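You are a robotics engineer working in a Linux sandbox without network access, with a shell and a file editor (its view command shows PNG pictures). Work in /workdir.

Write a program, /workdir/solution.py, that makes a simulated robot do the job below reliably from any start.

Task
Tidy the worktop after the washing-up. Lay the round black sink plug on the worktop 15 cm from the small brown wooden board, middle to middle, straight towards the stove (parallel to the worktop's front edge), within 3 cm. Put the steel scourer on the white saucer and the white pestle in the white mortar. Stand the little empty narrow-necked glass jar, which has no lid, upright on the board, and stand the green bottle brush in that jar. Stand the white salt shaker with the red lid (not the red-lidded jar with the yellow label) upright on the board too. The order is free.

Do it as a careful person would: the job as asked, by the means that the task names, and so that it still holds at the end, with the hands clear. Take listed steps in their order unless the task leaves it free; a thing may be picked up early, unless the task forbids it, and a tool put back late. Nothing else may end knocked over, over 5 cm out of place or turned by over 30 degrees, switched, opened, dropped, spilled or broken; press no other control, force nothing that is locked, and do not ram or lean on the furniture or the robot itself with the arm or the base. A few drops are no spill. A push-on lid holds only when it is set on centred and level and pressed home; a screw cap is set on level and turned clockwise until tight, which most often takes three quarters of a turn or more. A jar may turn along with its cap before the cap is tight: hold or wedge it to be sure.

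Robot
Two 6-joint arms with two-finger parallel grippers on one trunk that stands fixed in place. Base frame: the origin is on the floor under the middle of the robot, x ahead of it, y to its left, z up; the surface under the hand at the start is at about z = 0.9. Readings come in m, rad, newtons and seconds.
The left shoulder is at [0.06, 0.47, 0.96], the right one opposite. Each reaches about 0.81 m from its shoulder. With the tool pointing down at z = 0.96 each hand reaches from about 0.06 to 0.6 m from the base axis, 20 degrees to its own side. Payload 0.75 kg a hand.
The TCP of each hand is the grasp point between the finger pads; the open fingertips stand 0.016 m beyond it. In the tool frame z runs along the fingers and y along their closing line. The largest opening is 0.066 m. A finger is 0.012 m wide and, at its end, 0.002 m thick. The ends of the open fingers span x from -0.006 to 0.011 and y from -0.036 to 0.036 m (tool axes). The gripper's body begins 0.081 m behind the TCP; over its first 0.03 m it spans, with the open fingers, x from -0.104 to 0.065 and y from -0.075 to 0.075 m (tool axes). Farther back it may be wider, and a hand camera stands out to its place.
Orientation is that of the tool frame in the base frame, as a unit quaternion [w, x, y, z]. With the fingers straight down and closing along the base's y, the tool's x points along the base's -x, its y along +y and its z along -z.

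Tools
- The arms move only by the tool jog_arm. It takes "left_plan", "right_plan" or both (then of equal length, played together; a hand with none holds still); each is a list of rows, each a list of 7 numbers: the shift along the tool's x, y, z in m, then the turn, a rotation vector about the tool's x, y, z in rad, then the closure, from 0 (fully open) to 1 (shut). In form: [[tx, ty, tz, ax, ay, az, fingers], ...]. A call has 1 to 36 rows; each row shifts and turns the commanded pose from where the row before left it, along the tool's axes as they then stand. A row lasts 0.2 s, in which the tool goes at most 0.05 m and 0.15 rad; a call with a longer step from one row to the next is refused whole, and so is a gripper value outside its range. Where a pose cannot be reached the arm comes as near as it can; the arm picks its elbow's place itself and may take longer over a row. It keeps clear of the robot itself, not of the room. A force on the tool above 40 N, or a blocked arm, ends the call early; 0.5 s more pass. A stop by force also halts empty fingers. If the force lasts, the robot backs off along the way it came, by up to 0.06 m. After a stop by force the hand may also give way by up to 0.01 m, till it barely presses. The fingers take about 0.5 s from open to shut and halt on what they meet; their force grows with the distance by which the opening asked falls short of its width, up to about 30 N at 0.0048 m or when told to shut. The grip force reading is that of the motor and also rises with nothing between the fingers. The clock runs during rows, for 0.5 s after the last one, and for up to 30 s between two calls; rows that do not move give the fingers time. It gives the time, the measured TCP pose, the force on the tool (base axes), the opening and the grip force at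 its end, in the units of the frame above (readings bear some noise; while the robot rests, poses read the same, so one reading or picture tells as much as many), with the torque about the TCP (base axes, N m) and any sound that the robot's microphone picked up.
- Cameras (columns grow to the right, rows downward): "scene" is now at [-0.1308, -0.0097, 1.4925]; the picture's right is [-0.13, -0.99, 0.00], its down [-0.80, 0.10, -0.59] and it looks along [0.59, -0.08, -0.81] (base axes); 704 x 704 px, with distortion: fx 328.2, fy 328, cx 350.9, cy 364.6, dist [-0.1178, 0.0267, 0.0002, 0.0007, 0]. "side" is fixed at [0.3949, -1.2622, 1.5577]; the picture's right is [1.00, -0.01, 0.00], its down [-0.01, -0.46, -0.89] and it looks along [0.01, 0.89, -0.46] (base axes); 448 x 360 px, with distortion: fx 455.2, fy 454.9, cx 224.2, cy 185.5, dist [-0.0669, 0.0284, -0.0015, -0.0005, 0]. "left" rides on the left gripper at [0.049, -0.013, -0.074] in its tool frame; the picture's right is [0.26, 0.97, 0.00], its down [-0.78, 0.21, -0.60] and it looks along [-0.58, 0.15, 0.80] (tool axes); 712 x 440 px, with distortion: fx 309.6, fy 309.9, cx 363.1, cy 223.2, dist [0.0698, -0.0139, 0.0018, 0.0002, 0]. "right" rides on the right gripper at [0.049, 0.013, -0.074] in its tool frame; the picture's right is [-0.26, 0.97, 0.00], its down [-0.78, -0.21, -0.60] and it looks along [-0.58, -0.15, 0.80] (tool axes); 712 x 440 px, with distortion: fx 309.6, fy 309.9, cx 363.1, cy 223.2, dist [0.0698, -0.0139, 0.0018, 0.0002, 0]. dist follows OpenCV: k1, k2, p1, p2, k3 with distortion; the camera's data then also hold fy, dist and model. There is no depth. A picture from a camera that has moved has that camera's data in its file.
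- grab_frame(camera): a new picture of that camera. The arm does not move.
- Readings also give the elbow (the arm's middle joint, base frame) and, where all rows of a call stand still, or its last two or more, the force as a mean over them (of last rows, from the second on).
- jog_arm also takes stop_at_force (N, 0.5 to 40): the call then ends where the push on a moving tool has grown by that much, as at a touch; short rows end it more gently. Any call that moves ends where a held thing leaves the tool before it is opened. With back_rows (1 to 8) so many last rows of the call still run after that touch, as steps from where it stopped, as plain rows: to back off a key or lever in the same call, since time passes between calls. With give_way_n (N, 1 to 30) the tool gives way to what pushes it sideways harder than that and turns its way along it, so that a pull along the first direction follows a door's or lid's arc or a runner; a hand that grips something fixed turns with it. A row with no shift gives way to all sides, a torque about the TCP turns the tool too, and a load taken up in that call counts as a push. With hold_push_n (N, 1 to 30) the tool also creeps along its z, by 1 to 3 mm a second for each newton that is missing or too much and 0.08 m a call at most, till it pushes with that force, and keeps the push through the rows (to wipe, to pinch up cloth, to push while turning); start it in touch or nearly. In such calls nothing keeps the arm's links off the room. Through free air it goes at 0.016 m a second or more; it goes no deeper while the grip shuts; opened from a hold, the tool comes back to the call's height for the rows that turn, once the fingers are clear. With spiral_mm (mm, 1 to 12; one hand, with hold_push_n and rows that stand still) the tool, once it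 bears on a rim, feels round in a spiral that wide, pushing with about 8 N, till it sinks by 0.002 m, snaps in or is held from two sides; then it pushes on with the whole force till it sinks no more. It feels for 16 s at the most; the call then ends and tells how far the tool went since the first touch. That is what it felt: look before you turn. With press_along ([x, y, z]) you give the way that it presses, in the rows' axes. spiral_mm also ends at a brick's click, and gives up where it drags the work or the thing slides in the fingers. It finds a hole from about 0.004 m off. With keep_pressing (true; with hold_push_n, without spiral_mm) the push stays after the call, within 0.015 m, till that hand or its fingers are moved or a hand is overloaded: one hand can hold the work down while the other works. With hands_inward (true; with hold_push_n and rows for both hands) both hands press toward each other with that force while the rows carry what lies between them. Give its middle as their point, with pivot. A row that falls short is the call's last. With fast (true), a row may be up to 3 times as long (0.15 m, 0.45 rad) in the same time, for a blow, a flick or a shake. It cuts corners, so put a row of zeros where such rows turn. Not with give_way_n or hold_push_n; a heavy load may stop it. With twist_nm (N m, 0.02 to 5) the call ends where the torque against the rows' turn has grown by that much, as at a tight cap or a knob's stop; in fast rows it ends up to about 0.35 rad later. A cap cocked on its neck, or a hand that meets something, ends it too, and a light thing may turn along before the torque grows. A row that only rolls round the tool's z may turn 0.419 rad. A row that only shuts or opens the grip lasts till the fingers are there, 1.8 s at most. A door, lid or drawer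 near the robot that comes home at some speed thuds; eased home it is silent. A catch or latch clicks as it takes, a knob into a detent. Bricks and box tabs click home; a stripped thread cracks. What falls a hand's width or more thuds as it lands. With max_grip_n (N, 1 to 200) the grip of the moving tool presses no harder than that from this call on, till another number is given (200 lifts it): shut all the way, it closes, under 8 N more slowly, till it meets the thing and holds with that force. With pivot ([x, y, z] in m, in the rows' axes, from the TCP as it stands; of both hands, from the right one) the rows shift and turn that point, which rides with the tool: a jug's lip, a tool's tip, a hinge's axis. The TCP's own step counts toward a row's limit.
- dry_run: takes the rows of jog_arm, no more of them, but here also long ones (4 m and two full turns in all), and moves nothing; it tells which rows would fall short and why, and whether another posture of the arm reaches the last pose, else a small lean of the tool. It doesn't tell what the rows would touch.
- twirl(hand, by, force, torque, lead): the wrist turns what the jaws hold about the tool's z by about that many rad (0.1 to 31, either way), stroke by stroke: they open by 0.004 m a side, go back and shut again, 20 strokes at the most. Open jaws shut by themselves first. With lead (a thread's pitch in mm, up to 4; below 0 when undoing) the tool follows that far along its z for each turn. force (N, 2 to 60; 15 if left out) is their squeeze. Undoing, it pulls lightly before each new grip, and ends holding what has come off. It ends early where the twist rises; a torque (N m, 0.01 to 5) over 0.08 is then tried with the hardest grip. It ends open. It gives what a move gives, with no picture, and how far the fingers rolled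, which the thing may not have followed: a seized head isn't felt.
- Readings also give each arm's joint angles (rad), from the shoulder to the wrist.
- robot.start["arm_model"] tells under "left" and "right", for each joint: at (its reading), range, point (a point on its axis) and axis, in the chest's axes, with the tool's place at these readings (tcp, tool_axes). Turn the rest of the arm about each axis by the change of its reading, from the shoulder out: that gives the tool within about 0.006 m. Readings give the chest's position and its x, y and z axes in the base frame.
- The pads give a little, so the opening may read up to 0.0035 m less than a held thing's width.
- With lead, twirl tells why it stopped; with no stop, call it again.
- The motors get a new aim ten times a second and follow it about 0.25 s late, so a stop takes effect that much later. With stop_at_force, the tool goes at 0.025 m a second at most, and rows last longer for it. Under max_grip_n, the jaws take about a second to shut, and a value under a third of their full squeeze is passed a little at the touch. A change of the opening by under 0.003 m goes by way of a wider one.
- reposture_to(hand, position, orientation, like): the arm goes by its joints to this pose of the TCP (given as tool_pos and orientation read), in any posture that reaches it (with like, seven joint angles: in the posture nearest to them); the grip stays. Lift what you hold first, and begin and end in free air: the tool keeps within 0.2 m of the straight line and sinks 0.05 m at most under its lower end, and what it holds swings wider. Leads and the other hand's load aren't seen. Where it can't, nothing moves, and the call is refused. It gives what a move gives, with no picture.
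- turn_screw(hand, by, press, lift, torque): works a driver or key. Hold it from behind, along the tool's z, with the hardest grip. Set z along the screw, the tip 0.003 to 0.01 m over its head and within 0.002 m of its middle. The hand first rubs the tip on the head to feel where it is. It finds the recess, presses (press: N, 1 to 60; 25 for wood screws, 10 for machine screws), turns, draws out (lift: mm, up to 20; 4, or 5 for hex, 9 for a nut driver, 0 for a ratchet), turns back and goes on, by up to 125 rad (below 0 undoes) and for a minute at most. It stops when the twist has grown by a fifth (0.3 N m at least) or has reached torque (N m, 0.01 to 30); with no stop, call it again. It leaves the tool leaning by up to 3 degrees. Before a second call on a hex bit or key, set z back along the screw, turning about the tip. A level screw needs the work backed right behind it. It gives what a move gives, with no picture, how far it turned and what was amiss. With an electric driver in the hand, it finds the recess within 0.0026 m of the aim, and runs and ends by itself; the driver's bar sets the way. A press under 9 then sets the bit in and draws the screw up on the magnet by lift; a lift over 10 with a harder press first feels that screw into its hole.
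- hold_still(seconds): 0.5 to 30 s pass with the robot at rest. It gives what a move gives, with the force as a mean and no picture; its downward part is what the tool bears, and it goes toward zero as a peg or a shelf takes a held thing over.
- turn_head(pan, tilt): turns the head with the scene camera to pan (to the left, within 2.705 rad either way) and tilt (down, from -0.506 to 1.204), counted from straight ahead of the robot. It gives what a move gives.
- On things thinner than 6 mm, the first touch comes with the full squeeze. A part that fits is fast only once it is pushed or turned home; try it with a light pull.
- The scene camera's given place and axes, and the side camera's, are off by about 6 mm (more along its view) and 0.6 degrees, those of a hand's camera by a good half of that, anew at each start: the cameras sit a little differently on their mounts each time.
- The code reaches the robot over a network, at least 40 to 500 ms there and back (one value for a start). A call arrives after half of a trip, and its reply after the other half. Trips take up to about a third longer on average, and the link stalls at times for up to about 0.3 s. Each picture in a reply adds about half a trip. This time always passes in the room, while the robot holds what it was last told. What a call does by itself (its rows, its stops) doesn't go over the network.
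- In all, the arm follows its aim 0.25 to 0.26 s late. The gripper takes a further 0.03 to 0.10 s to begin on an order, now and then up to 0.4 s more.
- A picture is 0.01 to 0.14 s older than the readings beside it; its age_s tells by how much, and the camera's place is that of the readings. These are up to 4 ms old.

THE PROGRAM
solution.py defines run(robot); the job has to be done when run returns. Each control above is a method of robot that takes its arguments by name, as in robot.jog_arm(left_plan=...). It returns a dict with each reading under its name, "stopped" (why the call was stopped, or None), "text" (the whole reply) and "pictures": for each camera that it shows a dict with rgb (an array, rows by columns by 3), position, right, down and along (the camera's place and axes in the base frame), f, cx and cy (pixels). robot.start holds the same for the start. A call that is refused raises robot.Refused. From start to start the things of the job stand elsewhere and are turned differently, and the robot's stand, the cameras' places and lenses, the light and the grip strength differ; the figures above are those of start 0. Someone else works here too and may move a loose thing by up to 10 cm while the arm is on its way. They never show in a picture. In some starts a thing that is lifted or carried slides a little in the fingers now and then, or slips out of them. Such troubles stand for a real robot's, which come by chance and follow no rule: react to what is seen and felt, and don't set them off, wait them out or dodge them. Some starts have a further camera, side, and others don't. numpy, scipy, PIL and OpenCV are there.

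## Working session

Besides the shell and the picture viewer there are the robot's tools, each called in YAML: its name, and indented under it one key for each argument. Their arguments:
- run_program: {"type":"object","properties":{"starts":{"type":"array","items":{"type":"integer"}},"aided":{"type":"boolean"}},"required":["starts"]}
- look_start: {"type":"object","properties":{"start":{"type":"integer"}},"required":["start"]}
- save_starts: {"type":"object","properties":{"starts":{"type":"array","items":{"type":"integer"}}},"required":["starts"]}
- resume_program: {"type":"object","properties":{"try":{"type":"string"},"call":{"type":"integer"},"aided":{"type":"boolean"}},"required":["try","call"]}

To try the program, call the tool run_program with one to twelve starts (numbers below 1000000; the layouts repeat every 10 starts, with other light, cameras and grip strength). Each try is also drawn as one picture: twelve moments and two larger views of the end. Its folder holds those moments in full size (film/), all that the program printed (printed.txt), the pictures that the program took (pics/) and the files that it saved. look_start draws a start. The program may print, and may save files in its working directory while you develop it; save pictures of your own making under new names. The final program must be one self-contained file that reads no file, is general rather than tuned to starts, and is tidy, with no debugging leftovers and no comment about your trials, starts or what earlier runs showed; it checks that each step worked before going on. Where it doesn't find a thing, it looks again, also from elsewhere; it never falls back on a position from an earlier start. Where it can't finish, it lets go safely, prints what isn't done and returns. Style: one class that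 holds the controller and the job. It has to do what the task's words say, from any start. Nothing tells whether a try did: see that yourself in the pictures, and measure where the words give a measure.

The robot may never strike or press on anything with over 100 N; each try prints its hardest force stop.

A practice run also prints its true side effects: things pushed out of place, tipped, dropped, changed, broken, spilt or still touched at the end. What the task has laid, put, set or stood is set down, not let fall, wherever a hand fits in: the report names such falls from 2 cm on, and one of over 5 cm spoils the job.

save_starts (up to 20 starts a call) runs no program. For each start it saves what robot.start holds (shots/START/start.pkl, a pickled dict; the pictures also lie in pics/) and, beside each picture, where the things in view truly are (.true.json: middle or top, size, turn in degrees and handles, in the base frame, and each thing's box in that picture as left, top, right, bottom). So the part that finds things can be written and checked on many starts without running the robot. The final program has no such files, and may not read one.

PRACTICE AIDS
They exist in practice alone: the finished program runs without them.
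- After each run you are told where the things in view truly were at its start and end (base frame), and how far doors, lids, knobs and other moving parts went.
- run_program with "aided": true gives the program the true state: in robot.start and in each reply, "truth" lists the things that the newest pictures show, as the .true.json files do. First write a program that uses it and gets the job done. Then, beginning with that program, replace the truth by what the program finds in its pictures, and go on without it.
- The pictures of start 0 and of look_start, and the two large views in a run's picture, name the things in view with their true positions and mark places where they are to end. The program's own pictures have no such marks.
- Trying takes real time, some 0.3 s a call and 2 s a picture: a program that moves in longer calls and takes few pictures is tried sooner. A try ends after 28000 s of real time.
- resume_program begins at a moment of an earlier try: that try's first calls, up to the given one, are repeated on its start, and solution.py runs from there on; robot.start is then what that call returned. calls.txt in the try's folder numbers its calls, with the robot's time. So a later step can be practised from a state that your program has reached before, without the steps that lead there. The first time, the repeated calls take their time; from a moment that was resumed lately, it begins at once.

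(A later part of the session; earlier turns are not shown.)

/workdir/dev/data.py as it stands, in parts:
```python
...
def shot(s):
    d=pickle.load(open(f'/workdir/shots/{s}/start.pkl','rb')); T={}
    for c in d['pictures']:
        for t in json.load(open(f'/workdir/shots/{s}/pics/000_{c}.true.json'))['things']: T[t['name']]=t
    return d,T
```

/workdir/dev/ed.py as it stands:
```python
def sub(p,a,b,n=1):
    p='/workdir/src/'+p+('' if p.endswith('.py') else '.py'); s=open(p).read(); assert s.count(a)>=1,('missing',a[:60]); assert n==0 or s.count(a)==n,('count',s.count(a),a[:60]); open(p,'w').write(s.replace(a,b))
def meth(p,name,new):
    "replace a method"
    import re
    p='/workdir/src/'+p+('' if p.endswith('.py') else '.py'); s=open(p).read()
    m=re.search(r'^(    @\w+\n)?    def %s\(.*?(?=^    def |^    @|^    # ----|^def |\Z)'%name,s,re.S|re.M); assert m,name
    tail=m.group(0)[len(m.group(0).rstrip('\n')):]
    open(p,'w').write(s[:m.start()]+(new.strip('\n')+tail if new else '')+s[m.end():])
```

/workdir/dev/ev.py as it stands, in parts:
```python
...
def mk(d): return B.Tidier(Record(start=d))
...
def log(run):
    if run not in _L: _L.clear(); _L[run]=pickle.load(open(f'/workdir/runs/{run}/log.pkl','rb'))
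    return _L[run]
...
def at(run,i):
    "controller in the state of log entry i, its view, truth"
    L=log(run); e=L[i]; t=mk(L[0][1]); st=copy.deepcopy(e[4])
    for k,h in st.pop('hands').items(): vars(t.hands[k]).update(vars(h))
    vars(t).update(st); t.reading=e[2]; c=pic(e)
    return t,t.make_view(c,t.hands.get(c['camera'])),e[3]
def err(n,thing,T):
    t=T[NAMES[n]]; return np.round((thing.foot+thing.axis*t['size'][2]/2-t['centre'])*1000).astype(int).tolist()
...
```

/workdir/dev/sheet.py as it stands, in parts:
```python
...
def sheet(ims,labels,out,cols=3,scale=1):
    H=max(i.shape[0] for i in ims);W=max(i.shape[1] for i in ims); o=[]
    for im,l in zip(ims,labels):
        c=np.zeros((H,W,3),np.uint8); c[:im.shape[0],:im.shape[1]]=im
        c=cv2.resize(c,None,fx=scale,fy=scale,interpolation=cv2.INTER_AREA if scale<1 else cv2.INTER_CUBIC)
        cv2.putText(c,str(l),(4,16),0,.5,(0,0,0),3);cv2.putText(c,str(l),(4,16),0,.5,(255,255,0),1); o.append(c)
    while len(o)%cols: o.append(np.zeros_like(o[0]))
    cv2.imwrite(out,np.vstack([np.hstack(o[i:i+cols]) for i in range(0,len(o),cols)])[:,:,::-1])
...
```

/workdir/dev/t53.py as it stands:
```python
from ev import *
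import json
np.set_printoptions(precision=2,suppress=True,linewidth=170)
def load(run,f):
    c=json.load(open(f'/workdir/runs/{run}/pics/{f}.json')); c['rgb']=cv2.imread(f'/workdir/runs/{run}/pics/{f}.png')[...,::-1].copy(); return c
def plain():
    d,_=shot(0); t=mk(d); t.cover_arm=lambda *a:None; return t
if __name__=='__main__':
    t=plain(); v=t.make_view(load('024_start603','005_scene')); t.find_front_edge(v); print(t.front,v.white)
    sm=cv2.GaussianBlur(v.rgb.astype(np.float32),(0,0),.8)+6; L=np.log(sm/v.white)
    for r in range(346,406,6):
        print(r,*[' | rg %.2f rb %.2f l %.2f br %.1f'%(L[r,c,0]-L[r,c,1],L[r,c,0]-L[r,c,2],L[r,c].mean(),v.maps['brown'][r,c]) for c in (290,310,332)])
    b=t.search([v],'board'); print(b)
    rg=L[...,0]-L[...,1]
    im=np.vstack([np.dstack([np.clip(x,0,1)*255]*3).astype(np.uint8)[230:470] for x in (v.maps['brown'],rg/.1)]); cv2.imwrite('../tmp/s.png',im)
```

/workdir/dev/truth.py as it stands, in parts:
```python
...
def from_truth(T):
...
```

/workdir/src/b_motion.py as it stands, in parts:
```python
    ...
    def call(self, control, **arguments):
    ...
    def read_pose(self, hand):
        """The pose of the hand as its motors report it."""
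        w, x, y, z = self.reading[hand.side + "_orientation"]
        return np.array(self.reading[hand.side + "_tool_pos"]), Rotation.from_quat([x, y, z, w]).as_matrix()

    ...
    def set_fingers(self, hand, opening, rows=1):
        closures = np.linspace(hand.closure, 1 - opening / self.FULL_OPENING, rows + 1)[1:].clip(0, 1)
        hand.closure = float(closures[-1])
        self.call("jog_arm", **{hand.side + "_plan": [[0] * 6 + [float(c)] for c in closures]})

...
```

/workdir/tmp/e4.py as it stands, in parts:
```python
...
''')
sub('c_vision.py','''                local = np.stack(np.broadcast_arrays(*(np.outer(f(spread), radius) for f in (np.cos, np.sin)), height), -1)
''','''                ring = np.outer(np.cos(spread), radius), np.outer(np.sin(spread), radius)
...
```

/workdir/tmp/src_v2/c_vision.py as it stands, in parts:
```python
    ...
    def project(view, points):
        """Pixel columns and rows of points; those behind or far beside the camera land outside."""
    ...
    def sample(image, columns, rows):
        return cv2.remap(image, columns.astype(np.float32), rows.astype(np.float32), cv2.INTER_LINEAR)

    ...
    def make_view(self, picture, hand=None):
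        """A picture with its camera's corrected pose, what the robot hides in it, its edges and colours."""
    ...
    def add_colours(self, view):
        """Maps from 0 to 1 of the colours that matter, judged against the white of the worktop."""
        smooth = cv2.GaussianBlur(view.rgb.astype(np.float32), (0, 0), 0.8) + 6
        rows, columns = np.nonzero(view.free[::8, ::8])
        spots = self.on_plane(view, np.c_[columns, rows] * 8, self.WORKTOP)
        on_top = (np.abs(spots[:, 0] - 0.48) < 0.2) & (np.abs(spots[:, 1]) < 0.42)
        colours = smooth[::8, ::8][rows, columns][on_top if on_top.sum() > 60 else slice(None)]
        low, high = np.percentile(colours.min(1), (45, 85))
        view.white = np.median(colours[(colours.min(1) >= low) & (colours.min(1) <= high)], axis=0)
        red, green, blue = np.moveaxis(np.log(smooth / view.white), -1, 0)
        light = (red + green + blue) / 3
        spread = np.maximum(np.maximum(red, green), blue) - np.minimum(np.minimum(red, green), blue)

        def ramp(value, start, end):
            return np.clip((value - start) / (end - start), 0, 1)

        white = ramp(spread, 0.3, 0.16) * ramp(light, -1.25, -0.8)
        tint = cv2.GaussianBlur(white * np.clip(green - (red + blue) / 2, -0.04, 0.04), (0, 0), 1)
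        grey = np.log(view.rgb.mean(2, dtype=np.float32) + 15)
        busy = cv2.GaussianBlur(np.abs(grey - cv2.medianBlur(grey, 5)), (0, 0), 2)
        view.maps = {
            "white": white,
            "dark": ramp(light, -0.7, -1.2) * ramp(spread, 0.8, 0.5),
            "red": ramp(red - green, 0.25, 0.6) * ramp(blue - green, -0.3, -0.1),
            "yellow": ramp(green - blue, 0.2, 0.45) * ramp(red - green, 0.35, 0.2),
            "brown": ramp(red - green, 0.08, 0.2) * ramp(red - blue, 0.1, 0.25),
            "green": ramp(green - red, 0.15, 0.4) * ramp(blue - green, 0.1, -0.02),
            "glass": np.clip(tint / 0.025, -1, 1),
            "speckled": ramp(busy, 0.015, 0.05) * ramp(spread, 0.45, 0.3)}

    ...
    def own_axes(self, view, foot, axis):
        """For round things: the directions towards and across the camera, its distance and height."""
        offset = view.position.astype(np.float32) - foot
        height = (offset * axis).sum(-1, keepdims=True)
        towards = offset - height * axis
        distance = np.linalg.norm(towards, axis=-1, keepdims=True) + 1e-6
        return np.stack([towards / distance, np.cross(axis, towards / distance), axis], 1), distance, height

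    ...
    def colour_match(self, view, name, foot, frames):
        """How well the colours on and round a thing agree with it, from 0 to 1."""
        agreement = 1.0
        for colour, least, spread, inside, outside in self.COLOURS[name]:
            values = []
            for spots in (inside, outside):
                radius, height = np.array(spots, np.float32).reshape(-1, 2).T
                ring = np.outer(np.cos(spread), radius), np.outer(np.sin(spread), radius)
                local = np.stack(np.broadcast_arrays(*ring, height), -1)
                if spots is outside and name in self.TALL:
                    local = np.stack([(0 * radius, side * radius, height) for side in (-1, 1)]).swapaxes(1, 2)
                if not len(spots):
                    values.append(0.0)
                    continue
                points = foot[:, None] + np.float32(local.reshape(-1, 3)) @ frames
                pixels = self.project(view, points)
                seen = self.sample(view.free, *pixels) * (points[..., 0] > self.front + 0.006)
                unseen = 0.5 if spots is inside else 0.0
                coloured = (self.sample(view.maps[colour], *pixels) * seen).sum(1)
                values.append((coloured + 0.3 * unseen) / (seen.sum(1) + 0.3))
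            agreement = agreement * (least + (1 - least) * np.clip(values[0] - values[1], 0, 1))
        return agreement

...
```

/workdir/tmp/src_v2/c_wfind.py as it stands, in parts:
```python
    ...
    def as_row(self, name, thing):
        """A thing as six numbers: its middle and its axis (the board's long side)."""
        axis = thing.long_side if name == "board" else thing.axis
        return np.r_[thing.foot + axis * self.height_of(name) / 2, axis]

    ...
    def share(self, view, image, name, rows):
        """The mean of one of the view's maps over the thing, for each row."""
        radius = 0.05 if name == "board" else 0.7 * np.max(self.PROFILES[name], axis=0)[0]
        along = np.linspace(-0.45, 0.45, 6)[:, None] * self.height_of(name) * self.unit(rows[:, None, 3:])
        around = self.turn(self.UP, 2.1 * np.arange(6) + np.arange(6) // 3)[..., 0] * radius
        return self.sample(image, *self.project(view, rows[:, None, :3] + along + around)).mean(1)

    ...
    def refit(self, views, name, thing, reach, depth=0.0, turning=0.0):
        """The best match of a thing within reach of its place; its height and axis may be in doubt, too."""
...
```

```bash
cd /workdir/dev; cat > t54.py <<'E'
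# true-place scores in the scene picture over many lightings
from ev import *
from t53 import load,plain
import os,re
def layout(s):
    T={}
    for j in range(s%10,40,10): T.update(shot(j)[1])
    return from_truth(T)
LAY={s:layout(s) for s in range(10)}
def cases():
    out=[('shot',int(s)) for s in os.listdir('../shots') if s.isdigit()]
    seen=set()
    for r in sorted(glob.glob('../runs/0[12]*_start*')):
        s=int(r.split('start')[1].split('_')[0]); f=sorted(glob.glob(r+'/pics/00[2-6]_scene.png'))
        if f and s not in seen and not r[8:11] in('018','019','020','021'): seen.add(s); out.append((r[8:]+':'+os.path.basename(f[0])[:-4],s))
    return out
def view(c):
    if c[0]=='shot':
        d,_=shot(c[1]); t=mk(d); v=t.make_view(d['pictures']['scene'])
    else: t=plain(); v=t.make_view(load(*c[0].split(':')))
    th,t.front=copy.deepcopy(LAY[c[1]%10]); return t,v,th
N=['board','plug','shaker','saucer','mortar','brush','scourer','jar','pestle']
if __name__=='__main__':
    R={}
    for c in cases()[int(sys.argv[1])::2]:
        t,v,th=view(c); r={}
        for n in N:
            if t.share(v,v.free,n,t.as_row(n,th[n])[None])[0]<.99: continue
            f=t.refit([v],n,th[n],.025,turning=.03*(n in('board','brush'))); foot=np.float32(f.foot)[None]
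            if n=='board': ax=np.float32(f.long_side)[None]; fr=np.float32(np.stack([ax,np.cross(UP,ax),0*ax+UP],1))
            else: fr=t.own_axes(v,foot,np.float32(f.axis)[None])[0]
            r[n]=(f.score,float(t.colour_match(v,n,foot,fr)[0]),f)
        R[c]=r
    pickle.dump(R,open('../tmp/sc%s.pkl'%sys.argv[1],'wb'))
E
cat > t55.py <<'E'
import pickle,numpy as np
R={**pickle.load(open('../tmp/sc0.pkl','rb')),**pickle.load(open('../tmp/sc1.pkl','rb'))}
for n in ['board','plug','shaker','saucer','mortar','brush','scourer','jar','pestle']:
    L=sorted((r[n][0],r[n][1],c) for c,r in R.items() if n in r)
    print(n,len(L),'pct',np.percentile([l[0] for l in L],(5,20,50)).round(2),' '.join('%s%d:%.2f/c%.2f'%('s' if c[0]=='shot' else 'r',c[1],a,b) for a,b,c in L[:6]))
E
export OMP_NUM_THREADS=1; time (python3 t54.py 0 & python3 t54.py 1; wait); python3 t55.py
```

```text
board 209 pct [0.73 0.91 1.  ] s603:0.08/c0.17 r603:0.10/c0.12 s27:0.27/c0.28 s13:0.31/c0.33 s693:0.40/c0.40 s713:0.51/c0.53
plug 209 pct [0.83 0.87 0.93] s724:0.74/c0.99 r200:0.75/c0.99 r20601:0.78/c0.99 s9:0.79/c0.99 r416:0.79/c0.99 s643:0.79/c0.99
shaker 179 pct [0.27 0.4  0.49] r1:0.19/c0.44 s1:0.21/c0.44 s31:0.23/c0.45 s711:0.24/c0.49 r505:0.24/c0.43 r417:0.25/c0.49
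saucer 209 pct [0.52 0.6  0.68] s693:0.43/c0.99 r203:0.47/c0.99 s633:0.47/c0.99 r3003:0.48/c0.99 s3:0.48/c0.99 s603:0.49/c0.99
mortar 110 pct [0.44 0.53 0.62] r3003:0.37/c0.99 r103:0.39/c0.99 s753:0.40/c0.98 r3:0.40/c0.99 r251763:0.42/c0.99 r203:0.44/c0.99
brush 209 pct [0.86 0.92 0.95] s734:0.59/c0.62 r605:0.65/c0.70 r103:0.75/c0.77 s22:0.76/c0.87 s724:0.76/c0.89 s722:0.82/c0.86
scourer 199 pct [0.44 0.51 0.6 ] r3008:0.35/c0.71 r205:0.40/c0.78 r109:0.40/c0.78 r508:0.42/c0.79 s35:0.43/c0.82 s705:0.43/c0.78
jar 169 pct [0.08 0.31 0.42] r4001:0.06/c0.26 s741:0.07/c0.24 r101:0.07/c0.25 r1:0.07/c0.22 s711:0.08/c0.25 s731:0.08/c0.22
pestle 190 pct [0.33 0.4  0.51] s635:0.25/c0.98 s745:0.25/c0.99 s705:0.27/c0.99 s37:0.28/c0.99 r3006:0.31/c0.99 s725:0.31/c0.99
real	1m16.538s
user	2m28.121s
sys	0m1.072s
```

```bash
cd /workdir/dev; cat > t56.py <<'E'
from t54 import *
C={(c[0][0] if c[0]=='shot' else 'r')+str(c[1]):c for c in cases()}
ims=[];lab=[]
for a in sys.argv[2:]:
    k,n=a.split(':'); t,v,th=view(C[k]); u,w=t.project(v,t.as_row(n,th[n])[:3]); u,w=int(u),int(w)
    im=v.rgb[w-45:w+45,u-65:u+65]; m=v.maps[{'board':'brown','brush':'green','shaker':'red','plug':'dark'}[n]][w-45:w+45,u-65:u+65]
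    ims.append(cv2.resize(np.vstack([im,np.dstack([m*255]*3).astype(np.uint8)]),None,fx=1.6,fy=1.6)); lab.append(a)
sheet(ims,lab,'/workdir/tmp/s.png',int(sys.argv[1]))
E
python3 t56.py 5 s27:board s13:board s693:board s713:board s603:board s734:brush r605:brush r103:brush r505:shaker r417:shaker
```

```text
(no output)
```

View /workdir/tmp/s.png

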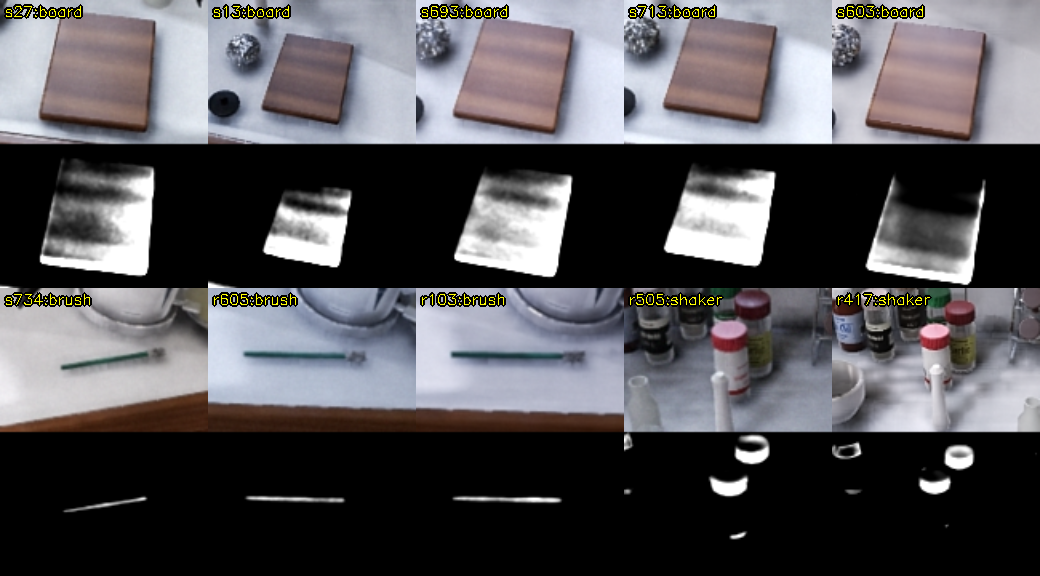

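```bash
cd /workdir/dev; cat > t57.py <<'E'
from t54 import *
np.set_printoptions(precision=2,suppress=True,linewidth=190)
R={**pickle.load(open('../tmp/sc0.pkl','rb')),**pickle.load(open('../tmp/sc1.pkl','rb'))}
O={k:[] for k in('in','out','top','side','body','edge')}
for c in cases():
    t,v,th=view(c); r=R[c]; sm=cv2.GaussianBlur(v.rgb.astype(np.float32),(0,0),.8)+6; L=np.float32(np.log(sm/v.white))
    def at_(P): 
        x=t.sample(L,*t.project(v,P[None]))[0]; f=t.sample(v.free,*t.project(v,P[None]))[0]>.9; x=x[f]; return np.c_[x[:,0]-x[:,1],x[:,0]-x[:,2],x.mean(1)]
    b=r['board'][2].foot if r['board'][0]>.25 else th['board'].foot+[-.011,.008,0]
    X,Y=map(np.ravel,np.meshgrid(np.linspace(-.07,.07,12),np.linspace(-.045,.045,8)))
    O['in'].append(np.percentile(at_(b+np.c_[X,Y,0*X+.012]),15,axis=0))
    a=np.linspace(0,6.28,60); P=b+np.c_[.112*np.clip(1.5*np.cos(a),-1,1),.085*np.clip(1.5*np.sin(a),-1,1),0*a]; P=P[P[:,0]>t.front+.02]
    O['out'].append(np.percentile(at_(P),85,axis=0))
    if 'shaker' in r:
        f=r['shaker'][2].foot; fr=t.own_axes(v,np.float32(f)[None],np.float32(UP)[None])[0][0]
        for k,S in(('top',[(0,.11),(-.012,.11)]),('side',[(.023,.099),(.023,.109)]),('body',[(.024,.042),(.024,.074)])):
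            P=np.array([(q*np.cos(g),q*np.sin(g),h) for q,h in S for g in(-.6,0,.6)]); x=at_(f+P@fr)
            if len(x): O[k].append(np.median(x,0))
for k,x in O.items():
    if x: print(k,len(x),*[n+str(np.percentile(np.array(x)[:,i],(0,1,5,20,50,95,99,100))) for i,n in enumerate(('\n rg','\n rb'))])
E
python3 t57.py; python3 - <<'E'
from ev import *
for run,i in (('022_start504',42),('022_start504',44),('022_start510',41),('022_start510',43)):
    t,v,T=at(run,i); th=from_truth(T)[0]['shaker']; f=t.refit([v],'shaker',th,.025,.007); foot=np.float32(f.foot)[None]; fr=t.own_axes(v,foot,np.float32(f.axis)[None])[0]
    C=t.COLOURS['shaker']; out=[]
    for c in C: t.COLOURS={'shaker':[c]}; out.append(t.colour_match(v,'shaker',foot,fr)[0])
    print(run,i,round(f.score,2),np.round(out,2))
E
```

```text
in 209 
 rg[0.09 0.14 0.2  0.28 0.36 0.42 0.44 0.44] 
 rb[0.05 0.14 0.22 0.39 0.59 0.84 0.91 0.96]
out 209 
 rg[-0.01 -0.   -0.    0.    0.    0.01  0.03  0.33] 
 rb[-0.03 -0.01 -0.01  0.    0.01  0.02  0.06  0.53]
top 179 
 rg[0.09 0.15 0.24 0.44 0.68 1.09 1.19 1.22] 
 rb[0.07 0.1  0.17 0.33 0.54 0.94 1.03 1.14]
side 179 
 rg[0.85 0.87 0.97 1.08 1.16 1.31 1.36 1.4 ] 
 rb[0.68 0.76 0.82 0.92 1.   1.16 1.21 1.21]
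body 179 
 rg[0.01 0.01 0.02 0.03 0.04 0.08 0.09 0.09] 
 rb[-0.   -0.    0.02  0.03  0.07  0.12  0.13  0.14]
022_start504 42 0.34 [0.78 0.97]
022_start504 44 0.35 [0.95 0.97]
022_start510 41 0.37 [0.69 0.98]
022_start510 43 0.37 [0.67 0.98]
```

```bash
cd /workdir/dev; cp ../tmp/sc0.pkl ../tmp/sc0_old.pkl; cp ../tmp/sc1.pkl ../tmp/sc1_old.pkl; cat > t58.py <<'E'
# first close look at the shaker: scores at the true place, and the best false one nearby
from ev import *
import os
out=[]
for r in sorted(glob.glob('../runs/01[5-7]_start*')+glob.glob('../runs/02[24]_start*'))[int(sys.argv[1])::2]:
    run=r[8:]
    if not os.path.exists(r+'/log.pkl'): continue
    L=log(run); n=0
    for i,e in enumerate(L):
        if e[0]=='examine shaker' and not L[i-1][0].startswith('examine') and e[3].get('salt shaker',{}).get('tilt',90)<10:
            t,v,T=at(run,i); th=from_truth(T)[0]; known=t.things['shaker']
            if np.linalg.norm(known.foot-th['shaker'].foot)>.03: continue
            f=t.refit([v],'shaker',known,.03,.007); e_=err('shaker',f,T)
            a=np.random.default_rng(i).uniform(0,6.28); g=t.refit([v],'shaker',Record(foot=known.foot+.06*np.array([np.cos(a),np.sin(a),0]),axis=UP),.03,.007)
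            sp=t.refit([v],'shaker',t.things['spice jar'],.02,.007).score if 'spice jar' in t.things else 0
            out.append((run,i,f.score,e_,g.score if np.linalg.norm(g.foot-f.foot)>.015 else 0,sp))
pickle.dump(out,open('../tmp/sh%s.pkl'%sys.argv[1],'wb'))
E
cat > t59.py <<'E'
import pickle,numpy as np
O=sum((pickle.load(open('../tmp/sh%d.pkl'%k,'rb')) for k in(0,1)),[])
print(len(O),'true',np.sort([o[2] for o in O]).round(2)[:12],np.median([o[2] for o in O]).round(2),'false',np.sort([o[4] for o in O]).round(2)[-6:],'spice',np.sort([o[5] for o in O]).round(2)[-6:],'rms',np.sqrt(np.mean(np.square([o[3] for o in O]),0)).round(1))
E
export OMP_NUM_THREADS=1; python3 t58.py 0 & python3 t58.py 1; wait; python3 t59.py
python3 - <<'E'
from ed import *
sub('c_vision','"brown": ramp(red - green, 0.08, 0.2) * ramp(red - blue, 0.1, 0.25),','"brown": ramp(red - green, 0.025, 0.075),')
sub('c_vision','ramp(red - green, 0.25, 0.6) * ramp(blue - green, -0.3, -0.1)','ramp(red - green, 0.15, 0.35) * ramp(blue - green, -0.25, -0.08)')
sub('c_vision','self.front + 0.006','self.front + 0.008')
E
python3 t58.py 0 & python3 t58.py 1; wait; python3 t59.py; python3 t54.py 0 & python3 t54.py 1; wait; python3 t55.py | head -3
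```

```text
46 true [0.26 0.27 0.28 0.3  0.33 0.35 0.36 0.37 0.37 0.37 0.37 0.38] 0.51 false [0.38 0.4  0.41 0.42 0.45 0.47] spice [0.3  0.31 0.34 0.34 0.36 0.38] rms [7.7 5.6 5.2]
46 true [0.33 0.33 0.36 0.38 0.38 0.38 0.39 0.4  0.42 0.44 0.46 0.47] 0.52 false [0.38 0.39 0.4  0.42 0.45 0.47] spice [0.3  0.31 0.34 0.34 0.36 0.38] rms [7.  5.3 5. ]
board 209 pct [0.86 0.93 1.  ] r86267:0.70/c0.74 s647:0.72/c0.86 r607:0.73/c0.97 r8:0.75/c0.98 s8:0.79/c0.97 s717:0.83/c0.96
plug 209 pct [0.83 0.87 0.93] s724:0.74/c0.99 r200:0.75/c0.99 r20601:0.78/c0.99 s9:0.79/c0.99 r416:0.79/c0.99 s643:0.79/c0.99
shaker 179 pct [0.36 0.44 0.51] s721:0.25/c0.44 s31:0.26/c0.51 s1:0.26/c0.55 r1:0.27/c0.62 s11:0.30/c0.51 s21:0.30/c0.45
```

```bash
cd /workdir/dev; python3 - <<'E'
from ed import *
meth('b_motion','set_fingers','''    def set_fingers(self, hand, opening, rows=1):
        """Opens or shuts the fingers; a stop by force halts them and resets the aim, so the order is repeated."""
        closures = np.linspace(hand.closure, 1 - opening / self.FULL_OPENING, rows + 1)[1:].clip(0, 1)
        hand.closure = float(closures[-1])
        for _ in range(3):
            if not self.call("jog_arm", **{hand.side + "_plan": [[0] * 6 + [float(c)] for c in closures]})["stopped"]:
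                break
            hand.aim = self.read_pose(hand)
''')
from ev import *
L=log('024_start607'); p=None
for i,e in enumerate(L):
    c=e[3]['mortar']['centre']
    if c!=p: print(i,e[0],c)
    p=c
E
cat ../runs/0[12]*/dev*.txt | grep -h STOP | sed -E 's/^[0-9]+ t=[0-9]+ //; s/row [0-9]+//' | cut -c1-100 | sort | uniq -c; python3 sm.py ../runs/024_start607 ../runs/024_start601| cut -c1-200; grep -A8 "PICK shaker" ../runs/024_start607/dev0.txt | cut -c1-170
```

```text
0 start [0.604, 0.328, 0.933]
32 extra pestle [0.604, 0.327, 0.933]
      1 STOP jog_arm stopped in  (left hand): the force on the tool passed its limit at 40 N (the readings a
      1 STOP jog_arm stopped in  (left hand): the force on the tool passed its limit at 43 N (the readings a
      1 STOP jog_arm stopped in  (left hand): the force on the tool passed its limit at 46 N (the readings a
      5 STOP jog_arm stopped in  (left hand): the held thing left the tool; the commanded pose is now the me
      8 STOP jog_arm stopped in  (right hand): the force on the tool passed its limit at 40 N (the readings 
      1 STOP jog_arm stopped in  (right hand): the held thing left the tool; the commanded pose is now the m
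      1 STOP t: 71.0 | left_tool_pos: [0.474, 0.225, 0.9147] | left_orientation: [0.218, 0.366, 0.902, -0.07
../runs/024_start607
  18 scourer l t0.30 c0.0 |.95[2,0,0] |.93[1,1,0] |.86[-1,2,0] <2,0,16 #12> n8,23 w60/12 PUT c0.0 n10,24 z20/10[2,-1,-2] z21/3
  63 plug l t0.70 c0.5 |.72[8,-1,-1] |.70[6,0,0] |.44[6,0,0] <-3,1,17 #20> w11/2 PUT c0.3 n11,14 z12/0[1,6,1] z12/0
  103 pestle l t0.80 c0.0 |.72[14,-1,0] |.65[11,1,3] |.58[9,2,5] <1,-1,-8 #28> w16/2 PUT c0.1 n11,13 z75/2[9,2,3] z54/58
  142 shaker l t0.90 c0.9
      145 t=549 SETBACK the shaker is not where it was |nf[11,-2,0] <17,-3,115 #34>
  149 shaker l t0.90 c0.9 |.36[9,0,1] |.53[10,0,0] |.48[9,0,1] <2,0,-5 #38> w41/1 PUT c0.0 n10,12 z68/0[9,-1,1] z68/0
  185 jar r t0.90 c0.2 |.58[12,-2,-1] |.54[12,-1,0] |.44[11,-2,-1] <2,-1,-7 #46> w41/1 PUT c0.1 n12,11 z58/0[11,-2,-2] z58/0
  226 brush r t1.65 c0.8 |.55[15,-11,-3] |.58[13,-14,-3] |.57[12,-9,-3] <4,-4,24 #54> n5,26 w8/89 PUT c0.9 s s s s n6,6 n13,12 z112/2[11,0,0] z112/2
../runs/024_start601
  18 scourer l t0.20 c1.5 |.90[7,0,1] |.90[7,-1,1] |.83[6,-1,1] <1,-2,16 #12> n9,18 w52/13 PUT c0.1 n12,27 z22/14[11,1,-6] z19/14
  66 plug r t0.70 c0.4 |.79[2,3,0] |.72[3,2,1] |.52[3,1,2] <3,0,15 #20> w10/1 PUT c0.0 n9,21 z12/1[5,0,3] z12/0
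  104 pestle l t0.80 c0.0
      107 t=566 SETBACK the pestle is not where it was |nf[-11,-3,0] <19,1,118 #26>
  111 pestle l t0.80 c0.0 |.80[16,-4,-10] |.64[8,-4,-7] |.56[9,-5,-5] <0,0,-6 #30> w14/1 PUT c0.3 n14,14 z74/0[10,-4,-5] z74/0
  152 shaker l t1.00 c2.2 |.50[4,3,-1] |.58[8,1,-2] |.36[9,1,1] <-8,-1,-7 #38> w44/3 PUT c0.0 n11,9 z68/0[5,8,-3] z68/0
  193 jar l t0.80 c0.1 |.33[7,4,0] |.40[4,6,0] |.35[3,6,0] <1,0,-5 #46> w39/2 PUT c0.0 n13,12 z58/0[2,7,-1] z58/0
  232 brush r t1.85 c1.9 |.46[2,2,-3] |.45[3,-1,-3] |.47[4,-7,-3] <-6,-3,26 #54> n7,29 w8/88 PUT c1.3 s s s s s s n6,8 n14,14 z112/2[11,1,-3] z112/6
61 t=101 PICK shaker left tilt 0.90 cost 1.5 [708.3, 147.7, 900.0]
64 t=109 #17  examine shaker 0.58 err [10, -1, 0] in tool [22.8, -4.8, 106.0]
66 t=111 #18  examine shaker 0.52 err [15, -4, 0] in tool [-1.5, 0.9, 51.2]
69 t=115 #19  examine shaker 0.47 err [14, -4, 0] in tool [1.6, -0.6, -6.1]
77 t=124 #20   picked width 0.0425 truth [0.679, 0.156, 0.982] 0 err [14, -4, -3]
77 t=124 PUT shaker False cost 1.5 [711.3, 199.0, 900.0]
93 t=145    steps [1.9, 2.6, 3.7, 3.4, 2.7, 3.1, 2.9, -0.2, 0.4, 0.0, 0.2, 0.0] F [-6, -6, -6, -7, -6, -5, -7, -7, -8, -10, -10, -10, 0]
94 t=145 #21   touch width 0.0422 truth [0.697, 0.199, 0.956] 0 err [14, -1, -1]
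98 t=150 #22   placed width 0.066 truth [0.697, 0.199, 0.956] 0 err 
```

```bash
cd /workdir && ls && ls src dev tmp | head -150 && wc -l src/*.py solution.py
```

```text
dev
pics
runs
shots
solution.py
src
start0
tmp
dev:
__pycache__
aided.py
base.py
build.py
data.py
ed.py
ev.py
exp1.py
geo.py
lg.sh
manh.py
moved.py
moved2.py
plantest.py
scramble.py
sheet.py
simlie.py
simnew.py
simplan.py
sm.py
sn.sh
stub.py
t1.py
t10.py
t11.py
t12.py
t13.py
t2.py
t20.py
t21.py
t22.py
t23.py
t24.py
t3.py
t30.py
t31.py
t32.py
t33.py
t34.py
t35.py
t36.py
t37.py
t38.py
t39.py
t4.py
t40.py
t41.py
t42.py
t43.py
t44.py
t5.py
t50.py
t51.py
t52.py
t53.py
t54.py
t55.py
t56.py
t57.py
t58.py
t59.py
t6.py
t7.py
t8.py
t9.py
tips.py
truth.py
x1.py
x2.py

src:
a_head.py
b_motion.py
c_vision.py
c_wfind.py
c_xcalib.py
d_plan.py
e_job.py

tmp:
__pycache__
a.py
a.txt
b.txt
b2.out
b2.txt
b2_a.txt
b2_b.txt
b3.out
b3.txt
b3_a.txt
b3_b.txt
base.txt
base_a.txt
base_b.txt
built.py
cal.pkl
e1.py
e2.py
e3.py
e4.py
e5.py
e6.py
e7.py
new_a.txt
new_b.txt
nw_2_108_1.pkl
nw_2_31_1.pkl
nw_2_36_1.pkl
nw_2_50_1.pkl
nw_2_52_1.pkl
nw_2_60_1.pkl
nw_2_67_1.pkl
nw_2_6_1.pkl
nw_2_78_1.pkl
o1
o2
ov.py
ov0.png
ov1.png
p1.txt
q1.py
q1.txt
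q2.txt
s.png
s1.png
s2.png
s7.png
sc0.pkl
sc0_old.pkl
sc1.pkl
sc1_old.pkl
sh0.pkl
sh1.pkl
solution_v1.py
solution_v2.py
src_before_fixes
src_ctx3_start
src_v2
w3.out
w3.txt
w3_a.txt
w3_b.txt
w4.out
w4.txt
w4_a.txt
w4_b.txt
   139 src/a_head.py
   332 src/b_motion.py
   279 src/c_vision.py
   212 src/c_wfind.py
    47 src/c_xcalib.py
   183 src/d_plan.py
   341 src/e_job.py
  1511 solution.py
  3044 total
```

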